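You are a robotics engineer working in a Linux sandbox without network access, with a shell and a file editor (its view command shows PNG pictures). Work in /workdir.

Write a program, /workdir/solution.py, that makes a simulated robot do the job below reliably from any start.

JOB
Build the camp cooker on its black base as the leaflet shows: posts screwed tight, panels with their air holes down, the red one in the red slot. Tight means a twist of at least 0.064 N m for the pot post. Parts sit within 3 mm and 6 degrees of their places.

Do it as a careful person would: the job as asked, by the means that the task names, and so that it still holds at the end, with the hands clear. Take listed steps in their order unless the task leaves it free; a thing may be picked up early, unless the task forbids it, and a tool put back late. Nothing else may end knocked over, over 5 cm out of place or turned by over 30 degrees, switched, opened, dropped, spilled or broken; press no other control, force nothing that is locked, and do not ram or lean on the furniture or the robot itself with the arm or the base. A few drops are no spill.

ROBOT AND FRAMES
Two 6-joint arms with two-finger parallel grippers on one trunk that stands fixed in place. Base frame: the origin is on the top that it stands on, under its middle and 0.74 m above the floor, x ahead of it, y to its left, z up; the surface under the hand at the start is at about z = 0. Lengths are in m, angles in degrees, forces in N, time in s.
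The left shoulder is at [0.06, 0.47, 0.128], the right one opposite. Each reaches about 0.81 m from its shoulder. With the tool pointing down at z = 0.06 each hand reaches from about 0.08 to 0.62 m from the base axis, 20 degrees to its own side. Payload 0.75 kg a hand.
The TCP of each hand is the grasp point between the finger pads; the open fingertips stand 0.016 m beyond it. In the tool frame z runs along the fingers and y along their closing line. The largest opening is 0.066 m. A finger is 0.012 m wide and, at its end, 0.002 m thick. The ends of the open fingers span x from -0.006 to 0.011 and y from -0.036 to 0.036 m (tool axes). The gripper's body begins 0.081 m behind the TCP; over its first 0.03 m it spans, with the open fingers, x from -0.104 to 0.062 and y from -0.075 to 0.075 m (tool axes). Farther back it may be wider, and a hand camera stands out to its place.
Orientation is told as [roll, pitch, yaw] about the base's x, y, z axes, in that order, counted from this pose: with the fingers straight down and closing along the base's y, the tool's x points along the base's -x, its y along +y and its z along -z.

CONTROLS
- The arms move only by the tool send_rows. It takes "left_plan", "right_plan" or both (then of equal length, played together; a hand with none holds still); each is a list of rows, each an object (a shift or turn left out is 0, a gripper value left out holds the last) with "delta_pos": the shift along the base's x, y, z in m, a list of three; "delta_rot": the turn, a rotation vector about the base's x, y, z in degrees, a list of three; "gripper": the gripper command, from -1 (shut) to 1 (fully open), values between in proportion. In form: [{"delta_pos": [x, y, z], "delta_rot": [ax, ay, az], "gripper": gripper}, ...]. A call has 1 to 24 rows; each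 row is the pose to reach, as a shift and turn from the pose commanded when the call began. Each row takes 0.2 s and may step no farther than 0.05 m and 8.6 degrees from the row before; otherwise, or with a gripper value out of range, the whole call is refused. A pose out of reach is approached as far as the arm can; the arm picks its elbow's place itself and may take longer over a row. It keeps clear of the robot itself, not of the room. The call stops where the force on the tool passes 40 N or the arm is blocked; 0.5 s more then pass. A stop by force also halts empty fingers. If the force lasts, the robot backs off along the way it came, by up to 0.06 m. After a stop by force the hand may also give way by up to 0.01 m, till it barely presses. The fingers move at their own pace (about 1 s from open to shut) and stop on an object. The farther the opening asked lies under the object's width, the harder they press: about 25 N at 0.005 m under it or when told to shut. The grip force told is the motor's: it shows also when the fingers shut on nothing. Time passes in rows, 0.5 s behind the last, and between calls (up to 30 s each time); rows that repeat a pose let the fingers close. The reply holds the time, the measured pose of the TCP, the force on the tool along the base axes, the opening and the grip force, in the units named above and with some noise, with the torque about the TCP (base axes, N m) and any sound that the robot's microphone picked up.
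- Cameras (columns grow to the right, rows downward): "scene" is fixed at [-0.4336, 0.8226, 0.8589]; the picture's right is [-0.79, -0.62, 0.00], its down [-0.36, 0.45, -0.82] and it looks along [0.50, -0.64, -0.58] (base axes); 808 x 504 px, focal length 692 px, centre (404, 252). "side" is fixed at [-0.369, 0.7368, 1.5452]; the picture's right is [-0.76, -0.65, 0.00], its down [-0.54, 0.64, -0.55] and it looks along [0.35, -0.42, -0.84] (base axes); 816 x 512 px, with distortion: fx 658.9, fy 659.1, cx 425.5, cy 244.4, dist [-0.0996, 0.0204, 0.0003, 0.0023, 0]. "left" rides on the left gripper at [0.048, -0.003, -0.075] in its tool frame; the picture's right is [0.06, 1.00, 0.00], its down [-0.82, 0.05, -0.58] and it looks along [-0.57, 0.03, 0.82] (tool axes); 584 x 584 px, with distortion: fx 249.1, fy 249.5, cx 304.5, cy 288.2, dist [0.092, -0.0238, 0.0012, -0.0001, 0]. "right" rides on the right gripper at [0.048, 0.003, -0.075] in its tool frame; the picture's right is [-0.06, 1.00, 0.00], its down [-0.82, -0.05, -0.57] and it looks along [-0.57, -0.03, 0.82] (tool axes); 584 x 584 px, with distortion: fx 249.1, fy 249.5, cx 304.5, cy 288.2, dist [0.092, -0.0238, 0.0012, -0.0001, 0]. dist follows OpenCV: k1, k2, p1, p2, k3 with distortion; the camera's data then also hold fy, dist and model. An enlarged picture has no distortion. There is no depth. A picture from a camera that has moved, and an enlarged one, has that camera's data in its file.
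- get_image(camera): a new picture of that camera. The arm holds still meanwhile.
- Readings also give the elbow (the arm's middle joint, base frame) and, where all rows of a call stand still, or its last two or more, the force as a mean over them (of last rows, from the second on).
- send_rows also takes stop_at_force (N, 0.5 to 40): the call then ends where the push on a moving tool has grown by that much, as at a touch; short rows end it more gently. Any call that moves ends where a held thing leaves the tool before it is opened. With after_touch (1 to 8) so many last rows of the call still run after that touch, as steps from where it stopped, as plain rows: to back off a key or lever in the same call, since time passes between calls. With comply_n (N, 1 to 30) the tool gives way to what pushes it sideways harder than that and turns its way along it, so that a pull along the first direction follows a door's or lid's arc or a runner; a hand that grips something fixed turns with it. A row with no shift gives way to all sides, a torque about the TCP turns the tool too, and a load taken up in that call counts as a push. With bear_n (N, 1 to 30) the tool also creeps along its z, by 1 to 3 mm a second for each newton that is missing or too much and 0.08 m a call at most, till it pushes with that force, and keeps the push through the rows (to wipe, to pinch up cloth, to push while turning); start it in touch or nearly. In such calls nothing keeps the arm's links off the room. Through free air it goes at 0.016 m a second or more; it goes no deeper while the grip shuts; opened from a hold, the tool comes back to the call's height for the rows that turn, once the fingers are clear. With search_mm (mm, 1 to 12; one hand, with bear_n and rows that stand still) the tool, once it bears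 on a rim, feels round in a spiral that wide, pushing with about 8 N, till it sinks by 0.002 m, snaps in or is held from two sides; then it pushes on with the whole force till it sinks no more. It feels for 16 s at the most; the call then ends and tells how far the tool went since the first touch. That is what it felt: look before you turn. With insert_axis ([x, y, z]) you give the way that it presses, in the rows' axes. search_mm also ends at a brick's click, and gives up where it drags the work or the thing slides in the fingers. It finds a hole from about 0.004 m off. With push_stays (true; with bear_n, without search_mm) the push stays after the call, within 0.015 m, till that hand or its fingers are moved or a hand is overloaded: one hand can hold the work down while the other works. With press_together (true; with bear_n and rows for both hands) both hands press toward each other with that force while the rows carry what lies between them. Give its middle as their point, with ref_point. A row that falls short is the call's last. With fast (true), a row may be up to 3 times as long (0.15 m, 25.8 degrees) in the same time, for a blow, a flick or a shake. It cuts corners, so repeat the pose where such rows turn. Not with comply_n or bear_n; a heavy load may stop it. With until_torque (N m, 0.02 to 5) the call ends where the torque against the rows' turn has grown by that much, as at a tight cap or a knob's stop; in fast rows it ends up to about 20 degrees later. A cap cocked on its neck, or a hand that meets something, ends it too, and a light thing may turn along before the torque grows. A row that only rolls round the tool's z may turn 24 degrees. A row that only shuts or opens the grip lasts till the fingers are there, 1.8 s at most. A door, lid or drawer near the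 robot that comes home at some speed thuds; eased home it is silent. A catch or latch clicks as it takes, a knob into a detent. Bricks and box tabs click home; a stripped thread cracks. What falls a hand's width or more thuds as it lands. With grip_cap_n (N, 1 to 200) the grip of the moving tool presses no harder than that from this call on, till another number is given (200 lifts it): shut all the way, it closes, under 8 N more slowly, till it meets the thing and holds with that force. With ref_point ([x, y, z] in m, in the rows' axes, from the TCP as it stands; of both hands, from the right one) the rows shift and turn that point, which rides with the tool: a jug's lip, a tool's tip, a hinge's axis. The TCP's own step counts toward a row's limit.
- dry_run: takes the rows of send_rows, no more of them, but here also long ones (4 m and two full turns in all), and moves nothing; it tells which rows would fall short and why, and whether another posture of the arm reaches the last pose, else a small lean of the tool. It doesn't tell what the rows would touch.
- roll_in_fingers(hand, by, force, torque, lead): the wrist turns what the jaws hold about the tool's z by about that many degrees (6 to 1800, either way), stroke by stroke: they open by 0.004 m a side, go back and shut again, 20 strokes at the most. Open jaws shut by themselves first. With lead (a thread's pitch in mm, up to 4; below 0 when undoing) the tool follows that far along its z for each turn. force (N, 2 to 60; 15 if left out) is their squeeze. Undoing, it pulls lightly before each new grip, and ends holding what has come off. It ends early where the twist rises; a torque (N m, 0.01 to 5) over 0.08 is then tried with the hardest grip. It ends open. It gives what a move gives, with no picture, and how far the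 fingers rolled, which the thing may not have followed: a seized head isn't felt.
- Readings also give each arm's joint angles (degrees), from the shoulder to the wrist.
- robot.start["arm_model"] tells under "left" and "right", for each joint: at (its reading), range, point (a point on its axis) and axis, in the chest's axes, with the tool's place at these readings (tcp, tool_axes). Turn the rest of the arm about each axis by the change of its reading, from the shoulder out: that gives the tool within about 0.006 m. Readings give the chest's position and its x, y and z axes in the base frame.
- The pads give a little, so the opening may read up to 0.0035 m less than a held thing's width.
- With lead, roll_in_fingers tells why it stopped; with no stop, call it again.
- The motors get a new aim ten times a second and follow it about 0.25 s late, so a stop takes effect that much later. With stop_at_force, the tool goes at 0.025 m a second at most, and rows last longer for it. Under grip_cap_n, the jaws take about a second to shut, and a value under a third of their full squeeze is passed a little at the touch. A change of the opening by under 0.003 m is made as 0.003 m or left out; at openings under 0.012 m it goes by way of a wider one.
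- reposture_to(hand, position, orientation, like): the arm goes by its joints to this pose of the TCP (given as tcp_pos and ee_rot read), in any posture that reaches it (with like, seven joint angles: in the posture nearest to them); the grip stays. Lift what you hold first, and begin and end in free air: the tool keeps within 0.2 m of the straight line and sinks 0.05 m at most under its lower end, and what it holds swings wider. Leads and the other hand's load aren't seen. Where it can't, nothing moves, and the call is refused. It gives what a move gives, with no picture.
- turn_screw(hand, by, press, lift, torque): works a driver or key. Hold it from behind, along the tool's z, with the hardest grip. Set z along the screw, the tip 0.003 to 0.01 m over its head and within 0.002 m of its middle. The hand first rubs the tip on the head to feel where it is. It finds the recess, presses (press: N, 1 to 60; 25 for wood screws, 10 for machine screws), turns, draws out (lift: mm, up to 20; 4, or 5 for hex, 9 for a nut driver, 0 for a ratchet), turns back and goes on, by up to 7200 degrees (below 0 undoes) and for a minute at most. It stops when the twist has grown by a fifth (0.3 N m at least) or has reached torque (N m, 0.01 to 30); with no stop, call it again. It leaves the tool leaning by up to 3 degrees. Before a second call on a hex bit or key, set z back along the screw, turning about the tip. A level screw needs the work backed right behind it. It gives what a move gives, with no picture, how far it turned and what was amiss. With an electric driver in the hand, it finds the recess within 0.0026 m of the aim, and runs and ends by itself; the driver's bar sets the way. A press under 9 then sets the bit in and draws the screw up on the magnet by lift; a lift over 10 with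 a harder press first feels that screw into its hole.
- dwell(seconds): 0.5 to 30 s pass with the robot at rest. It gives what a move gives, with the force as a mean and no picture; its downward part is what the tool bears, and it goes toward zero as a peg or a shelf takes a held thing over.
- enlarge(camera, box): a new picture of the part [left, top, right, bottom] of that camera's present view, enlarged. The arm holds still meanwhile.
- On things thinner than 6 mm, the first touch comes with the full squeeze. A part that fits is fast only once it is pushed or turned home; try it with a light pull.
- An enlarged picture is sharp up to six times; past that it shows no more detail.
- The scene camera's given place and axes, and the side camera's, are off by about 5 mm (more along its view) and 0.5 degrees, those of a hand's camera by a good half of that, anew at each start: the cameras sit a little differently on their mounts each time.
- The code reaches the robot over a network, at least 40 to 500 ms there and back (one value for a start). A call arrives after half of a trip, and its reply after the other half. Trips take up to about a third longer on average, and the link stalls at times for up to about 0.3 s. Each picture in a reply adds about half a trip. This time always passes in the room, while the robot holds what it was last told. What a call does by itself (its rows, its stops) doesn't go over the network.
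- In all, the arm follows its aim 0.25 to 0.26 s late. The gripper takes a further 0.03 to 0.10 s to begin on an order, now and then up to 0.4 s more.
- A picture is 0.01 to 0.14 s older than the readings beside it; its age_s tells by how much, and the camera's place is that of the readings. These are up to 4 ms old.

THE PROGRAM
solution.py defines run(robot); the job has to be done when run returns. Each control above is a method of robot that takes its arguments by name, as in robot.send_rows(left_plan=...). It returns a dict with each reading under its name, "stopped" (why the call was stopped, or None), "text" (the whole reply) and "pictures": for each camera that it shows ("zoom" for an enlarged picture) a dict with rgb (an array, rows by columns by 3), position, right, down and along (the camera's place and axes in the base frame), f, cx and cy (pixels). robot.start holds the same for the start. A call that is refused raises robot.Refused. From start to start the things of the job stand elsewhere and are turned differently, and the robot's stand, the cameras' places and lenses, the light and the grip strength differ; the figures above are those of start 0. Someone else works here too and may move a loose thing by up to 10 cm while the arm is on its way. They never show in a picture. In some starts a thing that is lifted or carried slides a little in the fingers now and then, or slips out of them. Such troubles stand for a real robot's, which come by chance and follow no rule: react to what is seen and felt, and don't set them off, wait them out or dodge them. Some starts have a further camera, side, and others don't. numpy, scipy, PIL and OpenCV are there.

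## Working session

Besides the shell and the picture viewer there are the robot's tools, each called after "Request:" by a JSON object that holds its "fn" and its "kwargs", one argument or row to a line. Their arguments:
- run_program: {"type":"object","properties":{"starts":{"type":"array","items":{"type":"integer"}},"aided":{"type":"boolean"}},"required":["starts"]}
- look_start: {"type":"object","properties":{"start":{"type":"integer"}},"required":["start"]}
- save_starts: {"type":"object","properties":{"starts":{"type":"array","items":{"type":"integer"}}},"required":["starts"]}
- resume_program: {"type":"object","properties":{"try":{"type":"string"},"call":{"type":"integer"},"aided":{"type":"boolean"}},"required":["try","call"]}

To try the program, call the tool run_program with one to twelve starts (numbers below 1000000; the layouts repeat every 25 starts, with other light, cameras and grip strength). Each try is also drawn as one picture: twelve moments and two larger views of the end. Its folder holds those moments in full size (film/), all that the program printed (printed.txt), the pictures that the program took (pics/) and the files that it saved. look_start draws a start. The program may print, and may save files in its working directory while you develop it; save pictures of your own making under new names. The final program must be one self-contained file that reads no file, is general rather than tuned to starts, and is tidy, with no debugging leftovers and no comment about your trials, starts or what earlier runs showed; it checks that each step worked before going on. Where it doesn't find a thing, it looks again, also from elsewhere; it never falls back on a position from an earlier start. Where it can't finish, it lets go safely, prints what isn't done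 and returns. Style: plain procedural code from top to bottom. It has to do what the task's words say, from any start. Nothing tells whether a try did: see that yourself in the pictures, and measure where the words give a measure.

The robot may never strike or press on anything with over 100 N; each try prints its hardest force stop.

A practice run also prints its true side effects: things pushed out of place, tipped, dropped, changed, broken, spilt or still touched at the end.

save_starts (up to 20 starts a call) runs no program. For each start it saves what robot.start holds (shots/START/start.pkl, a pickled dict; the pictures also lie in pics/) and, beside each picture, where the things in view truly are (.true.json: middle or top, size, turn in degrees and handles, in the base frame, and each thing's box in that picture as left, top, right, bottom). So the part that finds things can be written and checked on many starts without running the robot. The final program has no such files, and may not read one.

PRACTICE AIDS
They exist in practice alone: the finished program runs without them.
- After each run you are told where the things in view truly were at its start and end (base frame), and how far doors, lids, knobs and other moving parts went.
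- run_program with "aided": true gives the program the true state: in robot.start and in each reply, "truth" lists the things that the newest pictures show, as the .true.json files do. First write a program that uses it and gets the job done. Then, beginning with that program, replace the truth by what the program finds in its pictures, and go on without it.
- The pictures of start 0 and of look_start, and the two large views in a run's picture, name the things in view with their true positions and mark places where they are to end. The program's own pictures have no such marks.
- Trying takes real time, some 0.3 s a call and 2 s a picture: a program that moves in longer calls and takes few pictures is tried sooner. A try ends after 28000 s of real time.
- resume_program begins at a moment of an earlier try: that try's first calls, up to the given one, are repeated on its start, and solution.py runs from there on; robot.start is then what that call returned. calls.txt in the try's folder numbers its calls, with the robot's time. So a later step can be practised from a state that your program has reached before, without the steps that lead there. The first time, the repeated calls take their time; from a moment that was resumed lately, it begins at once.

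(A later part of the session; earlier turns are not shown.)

View /workdir/tmp/m.png

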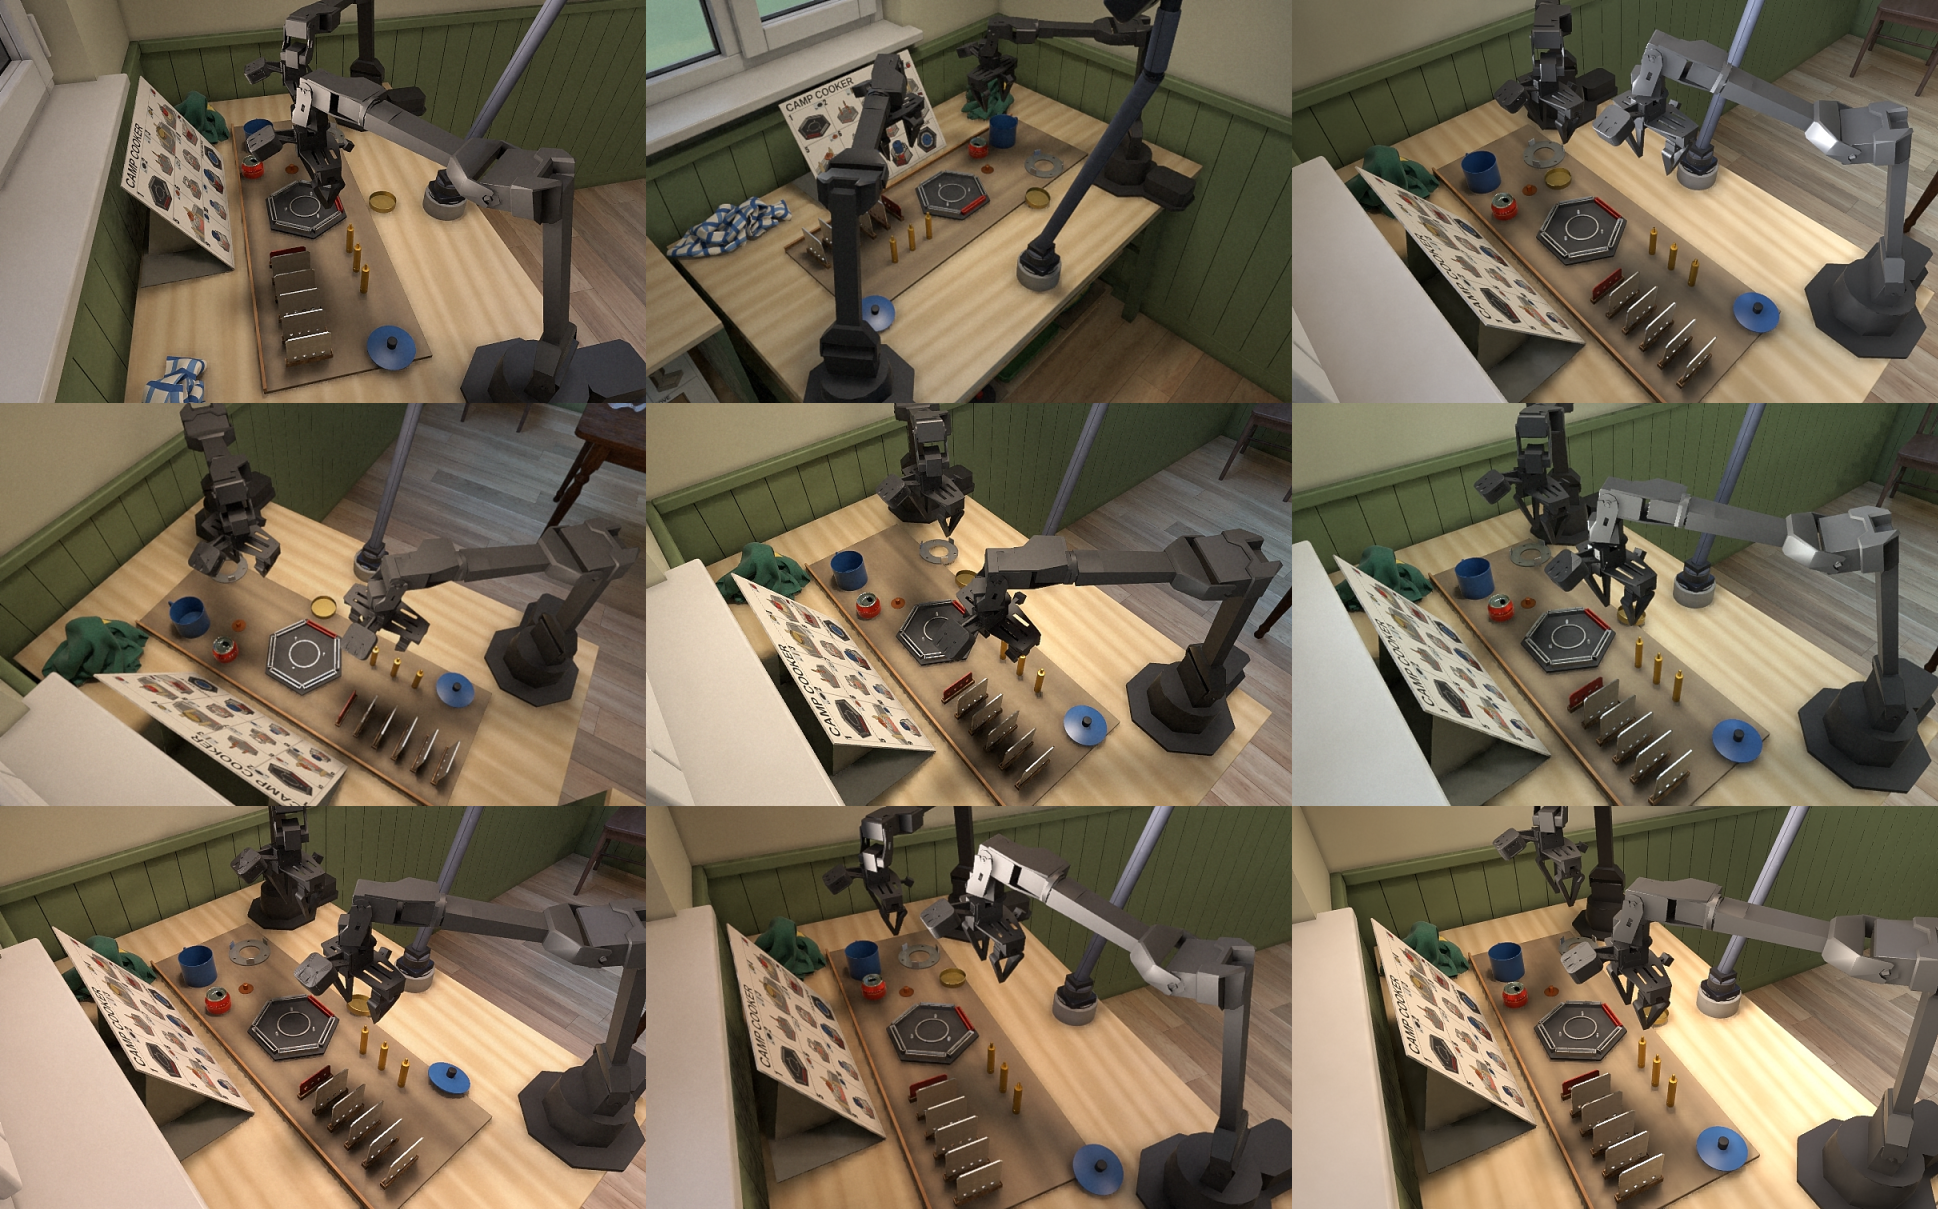

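```bash
cd /workdir; cat > tmp/tab.py <<'E'
import json,glob,pickle,collections
T=collections.defaultdict(list)
for s in range(25):
    th={}
    for f in glob.glob(f'shots/{s}/pics/*.true.json'):
        for t in json.load(open(f))['things']:
            th[(t['name'],tuple(t['centre']))]=t
    for k in sorted(th): T[k[0]].append((s,th[k]))
    st=pickle.load(open(f'shots/{s}/start.pkl','rb'))
    print(s,st['left_tcp_pos'],st['right_tcp_pos'],st['chest position'],st['chest axes'][0],list(st['pictures']),st['pictures']['scene']['position'],st['pictures']['scene']['f'],st['pictures']['left']['f'],st['pictures']['left'].get('dist'),st['pictures']['left']['rgb'].shape)
for n in T:
    print(n)
    for s,t in T[n]:
        if n in('tall windscreen panel','pot post') and s>5: continue
        print('  ',s,t['centre'],t['size'],t['yaw'],t['tilt'],t['foot_top_z'],{k:v for k,v in t.items() if k not in('name','centre','size','yaw','tilt','foot_top_z','box')})
E
python3 tmp/tab.py
```

```text
0 [0.3394, 0.0931, 0.2202] [0.3593, -0.212, 0.2218] [0.0001, -0.0, 0.1279] [1.0, 0.0004, 0.0] ['scene', 'right', 'left', 'side'] [-0.4336  0.8226  0.8589] 692.4 249.1 [ 0.092  -0.0238  0.0012 -0.0001  0.    ] (584, 584, 3)
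1 [0.3308, 0.121, 0.2204] [0.324, -0.1376, 0.2205] [-0.0, -0.0002, 0.128] [1.0, 0.0, 0.0] ['scene', 'right', 'left', 'side'] [0.4483 0.7011 0.7244] 540.5 249.1 [ 0.092  -0.0238  0.0012 -0.0001  0.    ] (584, 584, 3)
2 [0.3348, 0.1112, 0.253] [0.3499, -0.2275, 0.2222] [0.0001, 0.0, 0.1282] [1.0, 0.0, 0.0] ['scene', 'right', 'left', 'side'] [-0.4706  0.7366  0.9629] 692.4 249.1 [ 0.092  -0.0238  0.0012 -0.0001  0.    ] (584, 584, 3)
3 [0.2755, 0.0874, 0.2774] [0.3123, -0.1632, 0.221] [0.0, 0.0001, 0.128] [1.0, 0.0004, 0.0] ['scene', 'right', 'left', 'side'] [0.7294 0.4756 0.7793] 558.1 249.1 [ 0.092  -0.0238  0.0012 -0.0001  0.    ] (584, 584, 3)
4 [0.3135, 0.1625, 0.2211] [0.3296, -0.1235, 0.266] [-0.0, 0.0001, 0.128] [1.0, 0.0004, 0.0] ['scene', 'right', 'left', 'side'] [0.7116 0.2785 0.8924] 505.4 249.1 [ 0.092  -0.0238  0.0012 -0.0001  0.    ] (584, 584, 3)
5 [0.3591, 0.2133, 0.2211] [0.2784, -0.0711, 0.2716] [0.0, -0.0, 0.1281] [1.0, 0.0004, 0.0] ['scene', 'right', 'left', 'side'] [0.6689 0.5222 0.8231] 525.4 249.1 [ 0.092  -0.0238  0.0012 -0.0001  0.    ] (584, 584, 3)
6 [0.3344, 0.1126, 0.2205] [0.3265, -0.1317, 0.2519] [-0.0, -0.0, 0.1281] [1.0, 0.0004, 0.0] ['scene', 'right', 'left', 'side'] [0.6979 0.5537 0.7073] 557.7 249.1 [ 0.092  -0.0238  0.0012 -0.0001  0.    ] (584, 584, 3)
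7 [0.3266, 0.1343, 0.2213] [0.2687, -0.1047, 0.2719] [-0.0, 0.0, 0.1278] [1.0, 0.0004, 0.0] ['scene', 'right', 'left', 'side'] [0.7036 0.4891 0.733 ] 540.8 249.1 [ 0.092  -0.0238  0.0012 -0.0001  0.    ] (584, 584, 3)
8 [0.2739, 0.0918, 0.2731] [0.3635, -0.204, 0.2219] [-0.0001, 0.0001, 0.1281] [1.0, 0.0004, 0.0] ['scene', 'right', 'left', 'side'] [0.5729 0.6752 0.7421] 599.2 249.1 [ 0.092  -0.0238  0.0012 -0.0001  0.    ] (584, 584, 3)
9 [0.3177, 0.1543, 0.2209] [0.3128, -0.1664, 0.2893] [-0.0, -0.0, 0.1282] [1.0, 0.0004, 0.0] ['scene', 'right', 'left', 'side'] [0.6003 0.6312 0.6933] 562.7 249.1 [ 0.092  -0.0238  0.0012 -0.0001  0.    ] (584, 584, 3)
10 [0.341, 0.0887, 0.22] [0.3045, -0.1787, 0.2805] [0.0001, -0.0001, 0.1279] [1.0, 0.0004, 0.0] ['scene', 'right', 'left', 'side'] [-0.1074 -0.4295  0.9613] 578.8 249.1 [ 0.092  -0.0238  0.0012 -0.0001  0.    ] (584, 584, 3)
11 [0.3235, 0.1413, 0.221] [0.3222, -0.1413, 0.2205] [0.0001, -0.0002, 0.1281] [1.0, 0.0004, 0.0] ['scene', 'right', 'left', 'side'] [0.5808 0.6894 0.7263] 586.8 249.1 [ 0.092  -0.0238  0.0012 -0.0001  0.    ] (584, 584, 3)
12 [0.3188, 0.1519, 0.2213] [0.3129, -0.1642, 0.2218] [-0.0001, 0.0, 0.1281] [1.0, 0.0, 0.0] ['scene', 'right', 'left', 'side'] [0.736  0.5889 0.6894] 605.7 249.1 [ 0.092  -0.0238  0.0012 -0.0001  0.    ] (584, 584, 3)
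13 [0.3154, 0.1601, 0.2554] [0.3394, -0.0905, 0.2203] [-0.0002, 0.0001, 0.1281] [1.0, 0.0, 0.0] ['scene', 'right', 'left', 'side'] [-0.2812 -0.4306  0.7909] 601.3 249.1 [ 0.092  -0.0238  0.0012 -0.0001  0.    ] (584, 584, 3)
14 [0.3204, 0.1488, 0.221] [0.3632, -0.2043, 0.2211] [0.0001, -0.0, 0.1282] [1.0, 0.0004, 0.0] ['scene', 'right', 'left', 'side'] [-0.2041 -0.522   0.8195] 638.1 249.1 [ 0.092  -0.0238  0.0012 -0.0001  0.    ] (584, 584, 3)
15 [0.338, 0.1011, 0.2205] [0.3093, -0.1718, 0.2904] [0.0001, 0.0001, 0.1279] [1.0, 0.0004, 0.0] ['scene', 'right', 'left', 'side'] [0.731  0.3572 0.7937] 512.5 249.1 [ 0.092  -0.0238  0.0012 -0.0001  0.    ] (584, 584, 3)
16 [0.3361, 0.1087, 0.2523] [0.314, -0.1617, 0.2842] [-0.0001, 0.0, 0.1282] [1.0, 0.0004, 0.0] ['scene', 'right', 'left', 'side'] [-0.266   0.5836  0.6205] 609.7 249.1 [ 0.092  -0.0238  0.0012 -0.0001  0.    ] (584, 584, 3)
17 [0.371, 0.1924, 0.2213] [0.3243, -0.1388, 0.2452] [0.0, -0.0001, 0.1279] [1.0, 0.0, 0.0] ['scene', 'right', 'left', 'side'] [0.5887 0.5786 0.8262] 556.6 249.1 [ 0.092  -0.0238  0.0012 -0.0001  0.    ] (584, 584, 3)
18 [0.3283, 0.1302, 0.242] [0.3319, -0.1204, 0.262] [0.0, 0.0, 0.128] [1.0, 0.0004, 0.0] ['scene', 'right', 'left', 'side'] [-0.0663  1.0762  0.8172] 692.4 249.1 [ 0.092  -0.0238  0.0012 -0.0001  0.    ] (584, 584, 3)
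19 [0.3428, 0.0822, 0.2202] [0.3157, -0.1581, 0.2214] [-0.0001, 0.0001, 0.1279] [1.0, 0.0004, 0.0] ['scene', 'right', 'left', 'side'] [ 0.4475 -0.5017  0.9608] 491.5 249.1 [ 0.092  -0.0238  0.0012 -0.0001  0.    ] (584, 584, 3)
20 [0.3438, 0.0795, 0.2199] [0.3585, -0.2137, 0.2222] [0.0001, -0.0002, 0.128] [1.0, 0.0004, 0.0] ['scene', 'right', 'left', 'side'] [0.689  0.5396 0.6943] 547.0 249.1 [ 0.092  -0.0238  0.0012 -0.0001  0.    ] (584, 584, 3)
21 [0.2677, 0.1079, 0.2809] [0.3316, -0.1164, 0.2202] [-0.0001, -0.0001, 0.128] [1.0, 0.0004, 0.0] ['scene', 'right', 'left', 'side'] [0.6236 0.558  0.7266] 608.4 249.1 [ 0.092  -0.0238  0.0012 -0.0001  0.    ] (584, 584, 3)
22 [0.3645, 0.2034, 0.2212] [0.3237, -0.1383, 0.221] [-0.0, -0.0001, 0.1279] [1.0, 0.0004, 0.0] ['scene', 'right', 'left', 'side'] [0.7372 0.4351 0.7982] 515.2 249.1 [ 0.092  -0.0238  0.0012 -0.0001  0.    ] (584, 584, 3)
23 [0.2996, 0.1896, 0.301] [0.3364, -0.1009, 0.2204] [-0.0, 0.0001, 0.1282] [1.0, 0.0004, 0.0] ['scene', 'right', 'left', 'side'] [0.7417 0.5778 0.7013] 615.9 249.1 [ 0.092  -0.0238  0.0012 -0.0001  0.    ] (584, 584, 3)
24 [0.322, 0.1454, 0.2212] [0.314, -0.1619, 0.252] [0.0001, 0.0, 0.128] [1.0, 0.0004, 0.0] ['scene', 'right', 'left', 'side'] [0.7363 0.4107 0.8365] 545.3 249.1 [ 0.092  -0.0238  0.0012 -0.0001  0.    ] (584, 584, 3)
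blue brew lid
   0 [0.194, 0.307, 0.024] [0.086, 0.086, 0.03] -151.0 0 [0.009, 0.039] {}
   1 [0.254, 0.338, 0.024] [0.086, 0.086, 0.03] -74.0 0 [0.009, 0.039] {}
   2 [0.175, 0.337, 0.022] [0.086, 0.086, 0.03] 166.0 12 [-0.003, 0.048] {}
   3 [0.228, 0.334, 0.024] [0.086, 0.086, 0.03] -90.0 0 [0.009, 0.039] {}
   4 [0.227, 0.338, 0.024] [0.086, 0.086, 0.03] -76.0 0 [0.009, 0.039] {}
   5 [0.251, 0.375, 0.024] [0.086, 0.086, 0.03] -100.0 0 [0.009, 0.039] {}
   6 [0.249, 0.339, 0.024] [0.086, 0.086, 0.03] -126.0 0 [0.009, 0.039] {}
   7 [0.181, 0.258, 0.023] [0.086, 0.086, 0.03] 63.0 14 [-0.005, 0.052] {}
   8 [0.198, 0.372, 0.023] [0.086, 0.086, 0.03] 8.0 13 [-0.003, 0.049] {}
   9 [0.24, 0.328, 0.024] [0.086, 0.086, 0.03] -169.0 0 [0.009, 0.039] {}
   10 [0.255, 0.371, 0.023] [0.086, 0.086, 0.03] -121.0 14 [-0.005, 0.051] {}
   11 [0.246, 0.375, 0.022] [0.086, 0.086, 0.03] 99.0 12 [-0.003, 0.047] {}
   12 [0.258, 0.373, 0.023] [0.086, 0.086, 0.03] 156.0 13 [-0.005, 0.05] {}
   13 [0.231, 0.441, 0.02] [0.086, 0.086, 0.03] -41.0 9 [-0.004, 0.044] {}
   14 [0.221, 0.298, 0.024] [0.086, 0.086, 0.03] -172.0 0 [0.009, 0.039] {}
   15 [0.158, 0.277, 0.02] [0.086, 0.086, 0.03] -98.0 9 [-0.002, 0.042] {}
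   16 [0.157, 0.265, 0.02] [0.086, 0.086, 0.03] 105.0 8 [-0.002, 0.043] {}
   17 [0.235, 0.356, 0.024] [0.086, 0.086, 0.03] 120.0 0 [0.009, 0.039] {}
   18 [0.227, 0.377, 0.024] [0.086, 0.086, 0.03] -45.0 0 [0.009, 0.039] {}
   19 [0.234, 0.39, 0.02] [0.086, 0.086, 0.03] 30.0 9 [-0.004, 0.044] {}
   20 [0.19, 0.294, 0.024] [0.086, 0.086, 0.03] 37.0 0 [0.009, 0.039] {}
   21 [0.165, 0.263, 0.021] [0.086, 0.086, 0.03] 165.0 10 [-0.003, 0.045] {}
   22 [0.229, 0.367, 0.024] [0.086, 0.086, 0.03] -33.0 0 [0.009, 0.039] {}
   23 [0.219, 0.351, 0.024] [0.086, 0.086, 0.03] -116.0 0 [0.009, 0.039] {}
   24 [0.21, 0.346, 0.024] [0.086, 0.086, 0.03] -167.0 0 [0.009, 0.039] {}
blue brew pot
   0 [0.41, -0.359, 0.044] [0.111, 0.082, 0.07] -90.0 0 [0.009, 0.079] {}
   1 [0.41, -0.36, 0.044] [0.111, 0.082, 0.07] -90.0 0 [0.009, 0.079] {}
   2 [0.41, -0.36, 0.044] [0.111, 0.082, 0.07] -90.0 0 [0.009, 0.079] {}
   3 [0.41, -0.359, 0.044] [0.111, 0.082, 0.07] -90.0 0 [0.009, 0.079] {}
   4 [0.41, -0.309, 0.044] [0.111, 0.082, 0.07] -90.0 0 [0.009, 0.079] {}
   5 [0.41, -0.309, 0.044] [0.111, 0.082, 0.07] -90.0 0 [0.009, 0.079] {}
   6 [0.41, -0.359, 0.044] [0.111, 0.082, 0.07] -90.0 0 [0.009, 0.079] {}
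   7 [0.41, -0.359, 0.044] [0.111, 0.082, 0.07] -90.0 0 [0.009, 0.079] {}
   8 [0.41, -0.359, 0.044] [0.111, 0.082, 0.07] -90.0 0 [0.009, 0.079] {}
   9 [0.41, -0.359, 0.044] [0.111, 0.082, 0.07] -90.0 0 [0.009, 0.079] {}
   10 [0.41, -0.359, 0.044] [0.111, 0.082, 0.07] -90.0 0 [0.009, 0.079] {}
   11 [0.41, -0.359, 0.044] [0.111, 0.082, 0.07] -90.0 0 [0.009, 0.079] {}
   12 [0.41, -0.36, 0.044] [0.111, 0.082, 0.07] -90.0 0 [0.009, 0.079] {}
   13 [0.41, -0.31, 0.044] [0.111, 0.082, 0.07] -90.0 0 [0.009, 0.079] {}
   14 [0.41, -0.359, 0.044] [0.111, 0.082, 0.07] -90.0 0 [0.009, 0.079] {}
   15 [0.41, -0.359, 0.044] [0.111, 0.082, 0.07] -90.0 0 [0.009, 0.079] {}
   16 [0.41, -0.359, 0.044] [0.111, 0.082, 0.07] -90.0 0 [0.009, 0.079] {}
   17 [0.41, -0.36, 0.044] [0.111, 0.082, 0.07] -90.0 0 [0.009, 0.079] {}
   18 [0.41, -0.309, 0.044] [0.111, 0.082, 0.07] -90.0 0 [0.009, 0.079] {}
   19 [0.41, -0.359, 0.044] [0.111, 0.082, 0.07] -90.0 0 [0.009, 0.079] {}
   20 [0.41, -0.359, 0.044] [0.111, 0.082, 0.07] -90.0 0 [0.009, 0.079] {}
   21 [0.41, -0.359, 0.044] [0.111, 0.082, 0.07] -90.0 0 [0.009, 0.079] {}
   22 [0.41, -0.309, 0.044] [0.111, 0.082, 0.07] -90.0 0 [0.009, 0.079] {}
   23 [0.41, -0.359, 0.044] [0.111, 0.082, 0.07] -90.0 0 [0.009, 0.079] {}
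   24 [0.41, -0.359, 0.044] [0.111, 0.082, 0.07] -90.0 0 [0.009, 0.079] {}
cooker base
   0 [0.335, -0.055, 0.02] [0.208, 0.18, 0.022] -90.0 0 [0.009, 0.031] {}
   1 [0.335, -0.055, 0.02] [0.208, 0.18, 0.022] -90.0 0 [0.009, 0.031] {}
   2 [0.335, -0.055, 0.02] [0.208, 0.18, 0.022] -90.0 0 [0.009, 0.031] {}
   3 [0.335, -0.055, 0.02] [0.208, 0.18, 0.022] -90.0 0 [0.009, 0.031] {}
   4 [0.335, -0.005, 0.02] [0.208, 0.18, 0.022] -90.0 0 [0.009, 0.031] {}
   5 [0.335, -0.005, 0.02] [0.208, 0.18, 0.022] -90.0 0 [0.009, 0.031] {}
   6 [0.335, -0.055, 0.02] [0.208, 0.18, 0.022] -90.0 0 [0.009, 0.031] {}
   7 [0.335, -0.055, 0.02] [0.208, 0.18, 0.022] -90.0 0 [0.009, 0.031] {}
   8 [0.335, -0.055, 0.02] [0.208, 0.18, 0.022] -90.0 0 [0.009, 0.031] {}
   9 [0.335, -0.055, 0.02] [0.208, 0.18, 0.022] -90.0 0 [0.009, 0.031] {}
   10 [0.335, -0.055, 0.02] [0.208, 0.18, 0.022] -90.0 0 [0.009, 0.031] {}
   11 [0.335, -0.055, 0.02] [0.208, 0.18, 0.022] -90.0 0 [0.009, 0.031] {}
   12 [0.335, -0.055, 0.02] [0.208, 0.18, 0.022] -90.0 0 [0.009, 0.031] {}
   13 [0.335, -0.005, 0.02] [0.208, 0.18, 0.022] -90.0 0 [0.009, 0.031] {}
   14 [0.335, -0.055, 0.02] [0.208, 0.18, 0.022] -90.0 0 [0.009, 0.031] {}
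   15 [0.335, -0.055, 0.02] [0.208, 0.18, 0.022] -90.0 0 [0.009, 0.031] {}
   16 [0.335, -0.055, 0.02] [0.208, 0.18, 0.022] -90.0 0 [0.009, 0.031] {}
   17 [0.335, -0.055, 0.02] [0.208, 0.18, 0.022] -90.0 0 [0.009, 0.031] {}
   18 [0.335, -0.005, 0.02] [0.208, 0.18, 0.022] -90.0 0 [0.009, 0.031] {}
   19 [0.335, -0.055, 0.02] [0.208, 0.18, 0.022] -90.0 0 [0.009, 0.031] {}
   20 [0.335, -0.055, 0.02] [0.208, 0.18, 0.022] -90.0 0 [0.009, 0.031] {}
   21 [0.335, -0.055, 0.02] [0.208, 0.18, 0.022] -90.0 0 [0.009, 0.031] {}
   22 [0.335, -0.005, 0.02] [0.208, 0.18, 0.022] -90.0 0 [0.009, 0.031] {}
   23 [0.335, -0.055, 0.02] [0.208, 0.18, 0.022] -90.0 0 [0.009, 0.031] {}
   24 [0.335, -0.055, 0.02] [0.208, 0.18, 0.022] -90.0 0 [0.009, 0.031] {}
copper filler cover
   0 [0.34, -0.22, 0.018] [0.037, 0.037, 0.017] -90.0 0 [0.009, 0.026] {}
   1 [0.34, -0.22, 0.018] [0.037, 0.037, 0.017] -90.0 0 [0.009, 0.026] {}
   2 [0.346, -0.207, 0.018] [0.037, 0.037, 0.017] -73.0 0 [0.009, 0.026] {}
   3 [0.345, -0.244, 0.018] [0.037, 0.037, 0.017] 39.0 0 [0.009, 0.026] {}
   4 [0.351, -0.196, 0.018] [0.037, 0.037, 0.017] 154.0 0 [0.009, 0.026] {}
   5 [0.361, -0.147, 0.018] [0.037, 0.037, 0.017] -99.0 0 [0.009, 0.026] {}
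   6 [0.34, -0.22, 0.018] [0.037, 0.037, 0.017] -90.0 0 [0.009, 0.026] {}
   7 [0.347, -0.234, 0.018] [0.037, 0.037, 0.017] 78.0 0 [0.009, 0.026] {}
   8 [0.34, -0.22, 0.018] [0.037, 0.037, 0.017] -90.0 0 [0.009, 0.026] {}
   9 [0.34, -0.22, 0.018] [0.037, 0.037, 0.017] -90.0 0 [0.009, 0.026] {}
   10 [0.34, -0.22, 0.018] [0.037, 0.037, 0.017] -90.0 0 [0.009, 0.026] {}
   11 [0.34, -0.22, 0.018] [0.037, 0.037, 0.017] -90.0 0 [0.009, 0.026] {}
   12 [0.353, -0.252, 0.018] [0.037, 0.037, 0.017] -146.0 0 [0.009, 0.026] {}
   13 [0.34, -0.17, 0.018] [0.037, 0.037, 0.017] -90.0 0 [0.009, 0.026] {}
   14 [0.34, -0.22, 0.018] [0.037, 0.037, 0.017] -90.0 0 [0.009, 0.026] {}
   15 [0.34, -0.22, 0.018] [0.037, 0.037, 0.017] -90.0 0 [0.009, 0.026] {}
   16 [0.34, -0.22, 0.018] [0.037, 0.037, 0.017] -90.0 0 [0.009, 0.026] {}
   17 [0.34, -0.22, 0.018] [0.037, 0.037, 0.017] -90.0 0 [0.009, 0.026] {}
   18 [0.34, -0.17, 0.018] [0.037, 0.037, 0.017] -90.0 0 [0.009, 0.026] {}
   19 [0.34, -0.22, 0.018] [0.037, 0.037, 0.017] -90.0 0 [0.009, 0.026] {}
   20 [0.459, -0.116, 0.018] [0.037, 0.037, 0.017] -170.0 0 [0.009, 0.026] {}
   21 [0.34, -0.22, 0.018] [0.037, 0.037, 0.017] -90.0 0 [0.009, 0.026] {}
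   22 [0.34, -0.17, 0.018] [0.037, 0.037, 0.017] -90.0 0 [0.009, 0.026] {}
   23 [0.34, -0.22, 0.018] [0.037, 0.037, 0.017] -90.0 0 [0.009, 0.026] {}
   24 [0.346, -0.259, 0.018] [0.037, 0.037, 0.017] 82.0 0 [0.009, 0.026] {}
low windscreen panel
   0 [0.4, 0.1, 0.032] [0.076, 0.002, 0.045] 0.0 0 [0.009, 0.054] {}
   1 [0.4, 0.1, 0.032] [0.076, 0.002, 0.045] 0.0 0 [0.009, 0.054] {}
   2 [0.4, 0.1, 0.032] [0.076, 0.002, 0.045] 0.0 0 [0.009, 0.054] {}
   3 [0.4, 0.1, 0.032] [0.076, 0.002, 0.045] 0.0 0 [0.009, 0.054] {}
   4 [0.4, 0.15, 0.032] [0.076, 0.002, 0.045] 0.0 0 [0.009, 0.054] {}
   5 [0.4, 0.15, 0.032] [0.076, 0.002, 0.045] 0.0 0 [0.009, 0.054] {}
   6 [0.4, 0.1, 0.032] [0.076, 0.002, 0.045] 0.0 0 [0.009, 0.054] {}
   7 [0.4, 0.1, 0.032] [0.076, 0.002, 0.045] 0.0 0 [0.009, 0.054] {}
   8 [0.4, 0.1, 0.032] [0.076, 0.002, 0.045] 0.0 0 [0.009, 0.054] {}
   9 [0.4, 0.1, 0.032] [0.076, 0.002, 0.045] 0.0 0 [0.009, 0.054] {}
   10 [0.4, 0.1, 0.032] [0.076, 0.002, 0.045] 0.0 0 [0.009, 0.054] {}
   11 [0.4, 0.1, 0.032] [0.076, 0.002, 0.045] 0.0 0 [0.009, 0.054] {}
   12 [0.4, 0.1, 0.032] [0.076, 0.002, 0.045] 0.0 0 [0.009, 0.054] {}
   13 [0.4, 0.15, 0.032] [0.076, 0.002, 0.045] 0.0 0 [0.009, 0.054] {}
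   14 [0.4, 0.1, 0.032] [0.076, 0.002, 0.045] 0.0 0 [0.009, 0.054] {}
   15 [0.4, 0.1, 0.032] [0.076, 0.002, 0.045] 0.0 0 [0.009, 0.054] {}
   16 [0.4, 0.1, 0.032] [0.076, 0.002, 0.045] 0.0 0 [0.009, 0.054] {}
   17 [0.4, 0.1, 0.032] [0.076, 0.002, 0.045] 0.0 0 [0.009, 0.054] {}
   18 [0.4, 0.15, 0.032] [0.076, 0.002, 0.045] 0.0 0 [0.009, 0.054] {}
   19 [0.4, 0.1, 0.032] [0.076, 0.002, 0.045] 0.0 0 [0.009, 0.054] {}
   20 [0.4, 0.1, 0.032] [0.076, 0.002, 0.045] 0.0 0 [0.009, 0.054] {}
   21 [0.4, 0.1, 0.032] [0.076, 0.002, 0.045] 0.0 0 [0.009, 0.054] {}
   22 [0.4, 0.15, 0.032] [0.076, 0.002, 0.045] 0.0 0 [0.009, 0.054] {}
   23 [0.4, 0.1, 0.032] [0.076, 0.002, 0.045] 0.0 0 [0.009, 0.054] {}
   24 [0.4, 0.1, 0.032] [0.076, 0.002, 0.045] 0.0 0 [0.009, 0.054] {}
pot post
   0 [0.265, 0.095, 0.051] [0.015, 0.015, 0.083] -90.0 0 [0.009, 0.092] {}
   0 [0.265, 0.15, 0.051] [0.015, 0.015, 0.083] -90.0 0 [0.009, 0.092] {}
   0 [0.265, 0.205, 0.051] [0.015, 0.015, 0.083] -90.0 0 [0.009, 0.092] {}
   1 [0.265, 0.095, 0.051] [0.015, 0.015, 0.083] -90.0 0 [0.009, 0.092] {}
   1 [0.265, 0.15, 0.051] [0.015, 0.015, 0.083] -90.0 0 [0.009, 0.092] {}
   1 [0.265, 0.205, 0.051] [0.015, 0.015, 0.083] -90.0 0 [0.009, 0.092] {}
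   2 [0.265, 0.095, 0.051] [0.015, 0.015, 0.083] -90.0 0 [0.009, 0.092] {}
   2 [0.265, 0.15, 0.051] [0.015, 0.015, 0.083] -90.0 0 [0.009, 0.092] {}
   2 [0.265, 0.205, 0.051] [0.015, 0.015, 0.083] -90.0 0 [0.009, 0.092] {}
   3 [0.265, 0.095, 0.051] [0.015, 0.015, 0.083] -90.0 0 [0.009, 0.092] {}
   3 [0.265, 0.15, 0.051] [0.015, 0.015, 0.083] -90.0 0 [0.009, 0.092] {}
   3 [0.265, 0.205, 0.051] [0.015, 0.015, 0.083] -90.0 0 [0.009, 0.092] {}
   4 [0.265, 0.145, 0.051] [0.015, 0.015, 0.083] -90.0 0 [0.009, 0.092] {}
   4 [0.265, 0.2, 0.051] [0.015, 0.015, 0.083] -90.0 0 [0.009, 0.092] {}
   4 [0.265, 0.255, 0.051] [0.015, 0.015, 0.083] -90.0 0 [0.009, 0.092] {}
   5 [0.265, 0.145, 0.051] [0.015, 0.015, 0.083] -90.0 0 [0.009, 0.092] {}
   5 [0.265, 0.2, 0.051] [0.015, 0.015, 0.083] -90.0 0 [0.009, 0.092] {}
   5 [0.265, 0.255, 0.051] [0.015, 0.015, 0.083] -90.0 0 [0.009, 0.092] {}
pot ring
   0 [0.222, -0.367, 0.02] [0.112, 0.112, 0.022] 100.0 0 [0.009, 0.031] {}
   1 [0.217, -0.352, 0.02] [0.112, 0.112, 0.022] -160.0 0 [0.009, 0.031] {}
   2 [0.241, -0.333, 0.02] [0.112, 0.112, 0.022] -178.0 0 [0.009, 0.031] {}
   3 [0.236, -0.33, 0.02] [0.112, 0.112, 0.022] 2.0 0 [0.009, 0.031] {}
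   4 [0.215, -0.344, 0.02] [0.112, 0.112, 0.022] 143.0 0 [0.009, 0.031] {}
   5 [0.16, -0.241, 0.017] [0.112, 0.112, 0.022] -80.0 7 [-0.001, 0.036] {}
   6 [0.229, -0.395, 0.02] [0.112, 0.112, 0.022] -68.0 0 [0.009, 0.031] {}
   7 [0.26, -0.35, 0.02] [0.112, 0.112, 0.022] -90.0 0 [0.009, 0.031] {}
   8 [0.26, -0.35, 0.02] [0.112, 0.112, 0.022] -90.0 0 [0.009, 0.031] {}
   9 [0.201, -0.371, 0.02] [0.112, 0.112, 0.022] -82.0 0 [0.009, 0.031] {}
   10 [0.224, -0.354, 0.02] [0.112, 0.112, 0.022] 93.0 0 [0.009, 0.031] {}
   11 [0.199, -0.319, 0.02] [0.112, 0.112, 0.022] -33.0 0 [0.009, 0.031] {}
   12 [0.209, -0.368, 0.02] [0.112, 0.112, 0.022] -67.0 0 [0.009, 0.031] {}
   13 [0.235, -0.31, 0.02] [0.112, 0.112, 0.022] 85.0 0 [0.009, 0.031] {}
   14 [0.204, -0.325, 0.02] [0.112, 0.112, 0.022] 87.0 0 [0.009, 0.031] {}
   15 [0.223, -0.368, 0.02] [0.112, 0.112, 0.022] -25.0 0 [0.009, 0.031] {}
   16 [0.214, -0.339, 0.02] [0.112, 0.112, 0.022] 161.0 0 [0.009, 0.031] {}
   17 [0.193, -0.292, 0.02] [0.112, 0.112, 0.022] -50.0 0 [0.009, 0.031] {}
   18 [0.177, -0.334, 0.019] [0.112, 0.112, 0.022] 64.0 8 [-0.003, 0.041] {}
   19 [0.222, -0.399, 0.02] [0.112, 0.112, 0.022] -72.0 0 [0.009, 0.031] {}
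   20 [0.229, -0.367, 0.02] [0.112, 0.112, 0.022] 71.0 0 [0.009, 0.031] {}
   21 [0.224, -0.337, 0.02] [0.112, 0.112, 0.022] -166.0 0 [0.009, 0.031] {}
   22 [0.207, -0.358, 0.02] [0.112, 0.112, 0.022] 57.0 0 [0.009, 0.031] {}
   23 [0.238, -0.34, 0.02] [0.112, 0.112, 0.022] 94.0 0 [0.009, 0.031] {}
   24 [0.203, -0.331, 0.02] [0.112, 0.112, 0.022] 121.0 0 [0.009, 0.031] {}
priming pan
   0 [0.163, -0.089, 0.013] [0.067, 0.067, 0.016] 28.0 10 [-0.002, 0.029] {}
   1 [0.143, -0.043, 0.008] [0.067, 0.067, 0.016] 12.0 0 [0.0, 0.016] {}
   2 [0.164, -0.205, 0.013] [0.067, 0.067, 0.016] 167.0 10 [-0.001, 0.028] {}
   3 [0.272, -0.223, 0.017] [0.067, 0.067, 0.016] -90.0 0 [0.009, 0.025] {}
   4 [0.192, -0.039, 0.017] [0.067, 0.067, 0.016] -103.0 0 [0.009, 0.025] {}
   5 [0.173, -0.096, 0.015] [0.067, 0.067, 0.016] -22.0 12 [-0.002, 0.032] {}
   6 [0.178, -0.029, 0.015] [0.067, 0.067, 0.016] -57.0 14 [-0.004, 0.035] {}
   7 [0.173, -0.008, 0.015] [0.067, 0.067, 0.016] 4.0 12 [-0.001, 0.03] {}
   8 [0.218, -0.218, 0.017] [0.067, 0.067, 0.016] -55.0 0 [0.009, 0.025] {}
   9 [0.159, -0.032, 0.013] [0.067, 0.067, 0.016] -82.0 9 [-0.001, 0.027] {}
   10 [0.172, -0.196, 0.014] [0.067, 0.067, 0.016] -136.0 12 [-0.003, 0.032] {}
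   11 [0.178, -0.161, 0.016] [0.067, 0.067, 0.016] -175.0 14 [-0.001, 0.032] {}
   12 [0.176, -0.087, 0.015] [0.067, 0.067, 0.016] 71.0 13 [-0.002, 0.033] {}
   13 [0.25, -0.17, 0.017] [0.067, 0.067, 0.016] -90.0 0 [0.009, 0.025] {}
   14 [0.183, -0.114, 0.017] [0.067, 0.067, 0.016] -25.0 16 [-0.003, 0.037] {}
   15 [0.15, -0.129, 0.008] [0.067, 0.067, 0.016] 76.0 0 [0.0, 0.016] {}
   16 [0.175, -0.153, 0.015] [0.067, 0.067, 0.016] 180.0 13 [0.0, 0.03] {}
   17 [0.171, -0.083, 0.014] [0.067, 0.067, 0.016] -71.0 12 [-0.002, 0.031] {}
   18 [0.163, -0.127, 0.013] [0.067, 0.067, 0.016] 31.0 10 [-0.002, 0.029] {}
   19 [0.189, -0.143, 0.017] [0.067, 0.067, 0.016] 97.0 0 [0.009, 0.025] {}
   20 [0.182, -0.201, 0.016] [0.067, 0.067, 0.016] -111.0 16 [-0.003, 0.036] {}
   21 [0.164, -0.096, 0.013] [0.067, 0.067, 0.016] -87.0 10 [-0.001, 0.027] {}
   22 [0.173, -0.043, 0.015] [0.067, 0.067, 0.016] 48.0 12 [-0.003, 0.032] {}
   23 [0.177, 0.084, 0.015] [0.067, 0.067, 0.016] -178.0 14 [-0.001, 0.031] {}
   24 [0.17, -0.159, 0.014] [0.067, 0.067, 0.016] -172.0 11 [-0.001, 0.029] {}
red can stove
   0 [0.43, -0.22, 0.032] [0.058, 0.058, 0.045] -90.0 0 [0.009, 0.054] {}
   1 [0.443, -0.225, 0.032] [0.058, 0.058, 0.045] -54.0 0 [0.009, 0.054] {}
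   2 [0.416, -0.244, 0.032] [0.058, 0.058, 0.045] -176.0 0 [0.009, 0.054] {}
   3 [0.43, -0.22, 0.032] [0.058, 0.058, 0.045] -90.0 0 [0.009, 0.054] {}
   4 [0.43, -0.17, 0.032] [0.058, 0.058, 0.045] -90.0 0 [0.009, 0.054] {}
   5 [0.43, -0.17, 0.032] [0.058, 0.058, 0.045] -90.0 0 [0.009, 0.054] {}
   6 [0.409, -0.221, 0.032] [0.058, 0.058, 0.045] -108.0 0 [0.009, 0.054] {}
   7 [0.43, -0.22, 0.032] [0.058, 0.058, 0.045] -90.0 0 [0.009, 0.054] {}
   8 [0.413, -0.244, 0.032] [0.058, 0.058, 0.045] -3.0 0 [0.009, 0.054] {}
   9 [0.43, -0.22, 0.032] [0.058, 0.058, 0.045] -90.0 0 [0.009, 0.054] {}
   10 [0.43, -0.22, 0.032] [0.058, 0.058, 0.045] -90.0 0 [0.009, 0.054] {}
   11 [0.43, -0.22, 0.032] [0.058, 0.058, 0.045] -90.0 0 [0.009, 0.054] {}
   12 [0.43, -0.22, 0.032] [0.058, 0.058, 0.045] -90.0 0 [0.009, 0.054] {}
   13 [0.411, -0.197, 0.032] [0.058, 0.058, 0.045] -168.0 0 [0.009, 0.054] {}
   14 [0.4, -0.255, 0.032] [0.058, 0.058, 0.045] -90.0 0 [0.009, 0.054] {}
   15 [0.43, -0.22, 0.032] [0.058, 0.058, 0.045] -90.0 0 [0.009, 0.054] {}
   16 [0.418, -0.257, 0.032] [0.058, 0.058, 0.045] 172.0 0 [0.009, 0.054] {}
   17 [0.43, -0.22, 0.032] [0.058, 0.058, 0.045] -90.0 0 [0.009, 0.054] {}
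   18 [0.43, -0.17, 0.032] [0.058, 0.058, 0.045] -90.0 0 [0.009, 0.054] {}
   19 [0.43, -0.22, 0.032] [0.058, 0.058, 0.045] -90.0 0 [0.009, 0.054] {}
   20 [0.438, -0.252, 0.032] [0.058, 0.058, 0.045] -68.0 0 [0.009, 0.054] {}
   21 [0.422, -0.249, 0.032] [0.058, 0.058, 0.045] -87.0 0 [0.009, 0.054] {}
   22 [0.43, -0.17, 0.032] [0.058, 0.058, 0.045] -90.0 0 [0.009, 0.054] {}
   23 [0.421, -0.256, 0.032] [0.058, 0.058, 0.045] 166.0 0 [0.009, 0.054] {}
   24 [0.43, -0.22, 0.032] [0.058, 0.058, 0.045] -90.0 0 [0.009, 0.054] {}
tall windscreen panel
   0 [0.4, 0.148, 0.052] [0.076, 0.002, 0.085] 0.0 3 [0.009, 0.094] {}
   0 [0.4, 0.193, 0.052] [0.076, 0.002, 0.085] 0.0 3 [0.009, 0.094] {}
   0 [0.4, 0.238, 0.052] [0.076, 0.002, 0.085] 0.0 3 [0.009, 0.094] {}
   0 [0.4, 0.283, 0.052] [0.076, 0.002, 0.085] 0.0 3 [0.009, 0.094] {}
   0 [0.4, 0.328, 0.052] [0.076, 0.002, 0.085] 0.0 3 [0.009, 0.094] {}
   1 [0.4, 0.147, 0.052] [0.076, 0.002, 0.085] 0.0 3 [0.009, 0.094] {}
   1 [0.4, 0.192, 0.052] [0.076, 0.002, 0.085] 0.0 3 [0.009, 0.094] {}
   1 [0.4, 0.237, 0.052] [0.076, 0.002, 0.085] 0.0 3 [0.009, 0.094] {}
   1 [0.4, 0.282, 0.052] [0.076, 0.002, 0.085] 0.0 3 [0.009, 0.094] {}
   1 [0.4, 0.327, 0.052] [0.076, 0.002, 0.085] 0.0 3 [0.009, 0.094] {}
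   2 [0.4, 0.147, 0.052] [0.076, 0.002, 0.085] 0.0 3 [0.009, 0.094] {}
   2 [0.4, 0.192, 0.052] [0.076, 0.002, 0.085] 0.0 3 [0.009, 0.094] {}
   2 [0.4, 0.237, 0.052] [0.076, 0.002, 0.085] 0.0 3 [0.009, 0.094] {}
   2 [0.4, 0.282, 0.052] [0.076, 0.002, 0.085] 0.0 3 [0.009, 0.094] {}
   2 [0.4, 0.327, 0.052] [0.076, 0.002, 0.085] 0.0 3 [0.009, 0.094] {}
   3 [0.4, 0.148, 0.052] [0.076, 0.002, 0.085] 0.0 3 [0.009, 0.094] {}
   3 [0.4, 0.193, 0.052] [0.076, 0.002, 0.085] 0.0 3 [0.009, 0.094] {}
   3 [0.4, 0.238, 0.052] [0.076, 0.002, 0.085] 0.0 3 [0.009, 0.094] {}
   3 [0.4, 0.283, 0.052] [0.076, 0.002, 0.085] 0.0 3 [0.009, 0.094] {}
   3 [0.4, 0.328, 0.052] [0.076, 0.002, 0.085] 0.0 3 [0.009, 0.094] {}
   4 [0.4, 0.198, 0.052] [0.076, 0.002, 0.085] 0.0 3 [0.009, 0.094] {}
   4 [0.4, 0.243, 0.052] [0.076, 0.002, 0.085] 0.0 3 [0.009, 0.094] {}
   4 [0.4, 0.288, 0.052] [0.076, 0.002, 0.085] 0.0 3 [0.009, 0.094] {}
   4 [0.4, 0.333, 0.052] [0.076, 0.002, 0.085] 0.0 3 [0.009, 0.094] {}
   4 [0.4, 0.378, 0.052] [0.076, 0.002, 0.085] 0.0 3 [0.009, 0.094] {}
   5 [0.4, 0.198, 0.052] [0.076, 0.002, 0.085] 0.0 3 [0.009, 0.094] {}
   5 [0.4, 0.243, 0.052] [0.076, 0.002, 0.085] 0.0 3 [0.009, 0.094] {}
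   5 [0.4, 0.288, 0.052] [0.076, 0.002, 0.085] 0.0 3 [0.009, 0.094] {}
   5 [0.4, 0.333, 0.052] [0.076, 0.002, 0.085] 0.0 3 [0.009, 0.094] {}
   5 [0.4, 0.378, 0.052] [0.076, 0.002, 0.085] 0.0 3 [0.009, 0.094] {}
```

```bash
cd /workdir; cat > solution.py <<'E'
import numpy as np, pickle
from scipy.spatial.transform import Rotation as Rot
from PIL import Image
def run(robot):
    def rows(d, r=(0,0,0), n=6):
        return [{"delta_pos":list(np.array(d)*(i+1)/n),"delta_rot":list(np.array(r)*(i+1)/n)} for i in range(n)]
    r=robot.send_rows(left_plan=rows([-0.05,0.15,0.05]),right_plan=rows([0,0.17,0.08],(0,-30,0)))
    print(r['text']); print(list(r), list(r['pictures']))
    r=robot.get_image(camera='right')
    print(r['text']);print(list(r), list(r['pictures']))
    for box in ([100,200,300,400],[280,200,480,400],[100,350,300,550],[280,350,480,550]):
        r=robot.enlarge(camera='right',box=box)
    print(r['text']); print({k:(v if k!='rgb' else v.shape) for k,v in r['pictures']['zoom'].items()})
    r=robot.enlarge(camera='scene',box=[160,70,390,260])
    print({k:(v if k!='rgb' else v.shape) for k,v in r['pictures']['zoom'].items()})
    r=robot.enlarge(camera='side',box=[250,70,420,240])
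    r=robot.enlarge(camera='scene',box=[310,210,450,300])
    r=robot.enlarge(camera='scene',box=[370,150,540,250])
    r=robot.enlarge(camera='scene',box=[180,250,380,360])
    print(r.get('truth'))
E
```

```text
(no output)
```

Request:
{"fn": "run_program", "kwargs": {
  "starts": [0],
  "aided": true
}}

```text
start 0: the program ran to its end; ended at 4 s after 11 calls; force stops 0; side effects: none; picture: runs/003_start0/film.png
truly, at the start (base frame, m): priming pan middle [0.163, -0.089, 0.013], turned 28.0 degrees; red can stove middle [0.43, -0.22, 0.032], turned -90.0 degrees; copper filler cover middle [0.34, -0.22, 0.018], turned -90.0 degrees; pot ring middle [0.222, -0.367, 0.02], turned 100.0 degrees; blue brew pot middle [0.41, -0.359, 0.044], turned -90.0 degrees; blue brew lid middle [0.194, 0.307, 0.024], turned -151.0 degrees; low windscreen panel middle [0.4, 0.1, 0.032], turned 0.0 degrees; tall windscreen panel middle [0.4, 0.148, 0.052], turned 0.0 degrees; tall windscreen panel middle [0.4, 0.193, 0.052], turned 0.0 degrees; tall windscreen panel middle [0.4, 0.238, 0.052], turned 0.0 degrees; tall windscreen panel middle [0.4, 0.283, 0.052], turned 0.0 degrees; tall windscreen panel middle [0.4, 0.328, 0.052], turned 0.0 degrees; pot post middle [0.265, 0.095, 0.051], turned -90.0 degrees; pot post middle [0.265, 0.15, 0.051], turned -90.0 degrees; pot post middle [0.265, 0.205, 0.051], turned -90.0 degrees; cooker base middle [0.335, -0.055, 0.02], turned -90.0 degrees
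truly, at the end (base frame, m): priming pan middle [0.163, -0.089, 0.013], turned 28.0 degrees; red can stove middle [0.43, -0.22, 0.032], turned -90.0 degrees; copper filler cover middle [0.34, -0.22, 0.018], turned -90.0 degrees; pot ring middle [0.222, -0.367, 0.02], turned 100.0 degrees; blue brew pot middle [0.41, -0.359, 0.044], turned -90.0 degrees; blue brew lid middle [0.194, 0.307, 0.024], turned -151.0 degrees; low windscreen panel middle [0.4, 0.1, 0.032], turned 0.0 degrees; tall windscreen panel middle [0.4, 0.148, 0.052], turned 0.0 degrees; tall windscreen panel middle [0.4, 0.193, 0.052], turned 0.0 degrees; tall windscreen panel middle [0.4, 0.238, 0.052], turned 0.0 degrees; tall windscreen panel middle [0.4, 0.283, 0.052], turned 0.0 degrees; tall windscreen panel middle [0.4, 0.328, 0.052], turned 0.0 degrees; pot post middle [0.265, 0.095, 0.051], turned -90.0 degrees; pot post middle [0.265, 0.15, 0.051], turned -90.0 degrees; pot post middle [0.265, 0.205, 0.051], turned -90.0 degrees; cooker base middle [0.335, -0.055, 0.02], turned -90.0 degrees
wn': array([-0.3563,  0.4544, -0.8164]), 'along': array([ 0.5037, -0.6425, -0.5774]), 'f': 1836.6, 'cx': 746.2, 'cy': 482.8, 'age_s': 0.087, 'rgb': (504, 808, 3)}
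[{'name': 'priming pan', 'centre': [0.163, -0.089, 0.013], 'size': [0.067, 0.067, 0.016], 'yaw': 28.0, 'tilt': 10, 'foot_top_z': [-0.002, 0.029]}, {'name': 'red can stove', 'centre': [0.43, -0.22, 0.032], 'size': [0.058, 0.058, 0.045], 'yaw': -90.0, 'tilt': 0, 'foot_top_z': [0.009, 0.054]}, {'name': 'copper filler cover', 'centre': [0.34, -0.22, 0.018], 'size': [0.037, 0.037, 0.017], 'yaw': -90.0, 'tilt': 0, 'foot_top_z': [0.009, 0.026]}, {'name': 'pot ring', 'centre': [0.222, -0.367, 0.02], 'size': [0.112, 0.112, 0.022], 'yaw': 100.0, 'tilt': 0, 'foot_top_z': [0.009, 0.031]}, {'name': 'blue brew pot', 'centre': [0.41, -0.359, 0.044], 'size': [0.111, 0.082, 0.07], 'yaw': -90.0, 'tilt': 0, 'foot_top_z': [0.009, 0.079]}, {'name': 'blue brew lid', 'centre': [0.194, 0.307, 0.024], 'size': [0.086, 0.086, 0.03], 'yaw': -151.0, 'tilt': 0, 'foot_top_z': [0.009, 0.039]}, {'name': 'low windscreen panel', 'centre': [0.4, 0.1, 0.032], 'size': [0.076, 0.002, 0.045], 'yaw': 0.0, 'tilt': 0, 'foot_top_z': [0.009, 0.054]}, {'name': 'tall windscreen panel', 'centre': [0.4, 0.148, 0.052], 'size': [0.076, 0.002, 0.085], 'yaw': 0.0, 'tilt': 3, 'foot_top_z': [0.009, 0.094]}, {'name': 'tall windscreen panel', 'centre': [0.4, 0.193, 0.052], 'size': [0.076, 0.002, 0.085], 'yaw': 0.0, 'tilt': 3, 'foot_top_z': [0.009, 0.094]}, {'name': 'tall windscreen panel', 'centre': [0.4, 0.238, 0.052], 'size': [0.076, 0.002, 0.085], 'yaw': 0.0, 'tilt': 3, 'foot_top_z': [0.009, 0.094]}, {'name': 'tall windscreen panel', 'centre': [0.4, 0.283, 0.052], 'size': [0.076, 0.002, 0.085], 'yaw': 0.0, 'tilt': 3, 'foot_top_z': [0.009, 0.094]}, {'name': 'tall windscreen panel', 'centre': [0.4, 0.328, 0.052], 'size': [0.076, 0.002, 0.085], 'yaw': 0.0, 'tilt': 3, 'foot_top_z': [0.009, 0.094]}, {'name': 'pot post', 'centre':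 [0.265, 0.095, 0.051], 'size': [0.015, 0.015, 0.083], 'yaw': -90.0, 'tilt': 0, 'foot_top_z': [0.009, 0.092]}, {'name': 'pot post', 'centre': [0.265, 0.15, 0.051], 'size': [0.015, 0.015, 0.083], 'yaw': -90.0, 'tilt': 0, 'foot_top_z': [0.009, 0.092]}, {'name': 'pot post', 'centre': [0.265, 0.205, 0.051], 'size': [0.015, 0.015, 0.083], 'yaw': -90.0, 'tilt': 0, 'foot_top_z': [0.009, 0.092]}, {'name': 'cooker base', 'centre': [0.335, -0.055, 0.02], 'size': [0.208, 0.18, 0.022], 'yaw': -90.0, 'tilt': 0, 'foot_top_z': [0.009, 0.031]}]
```

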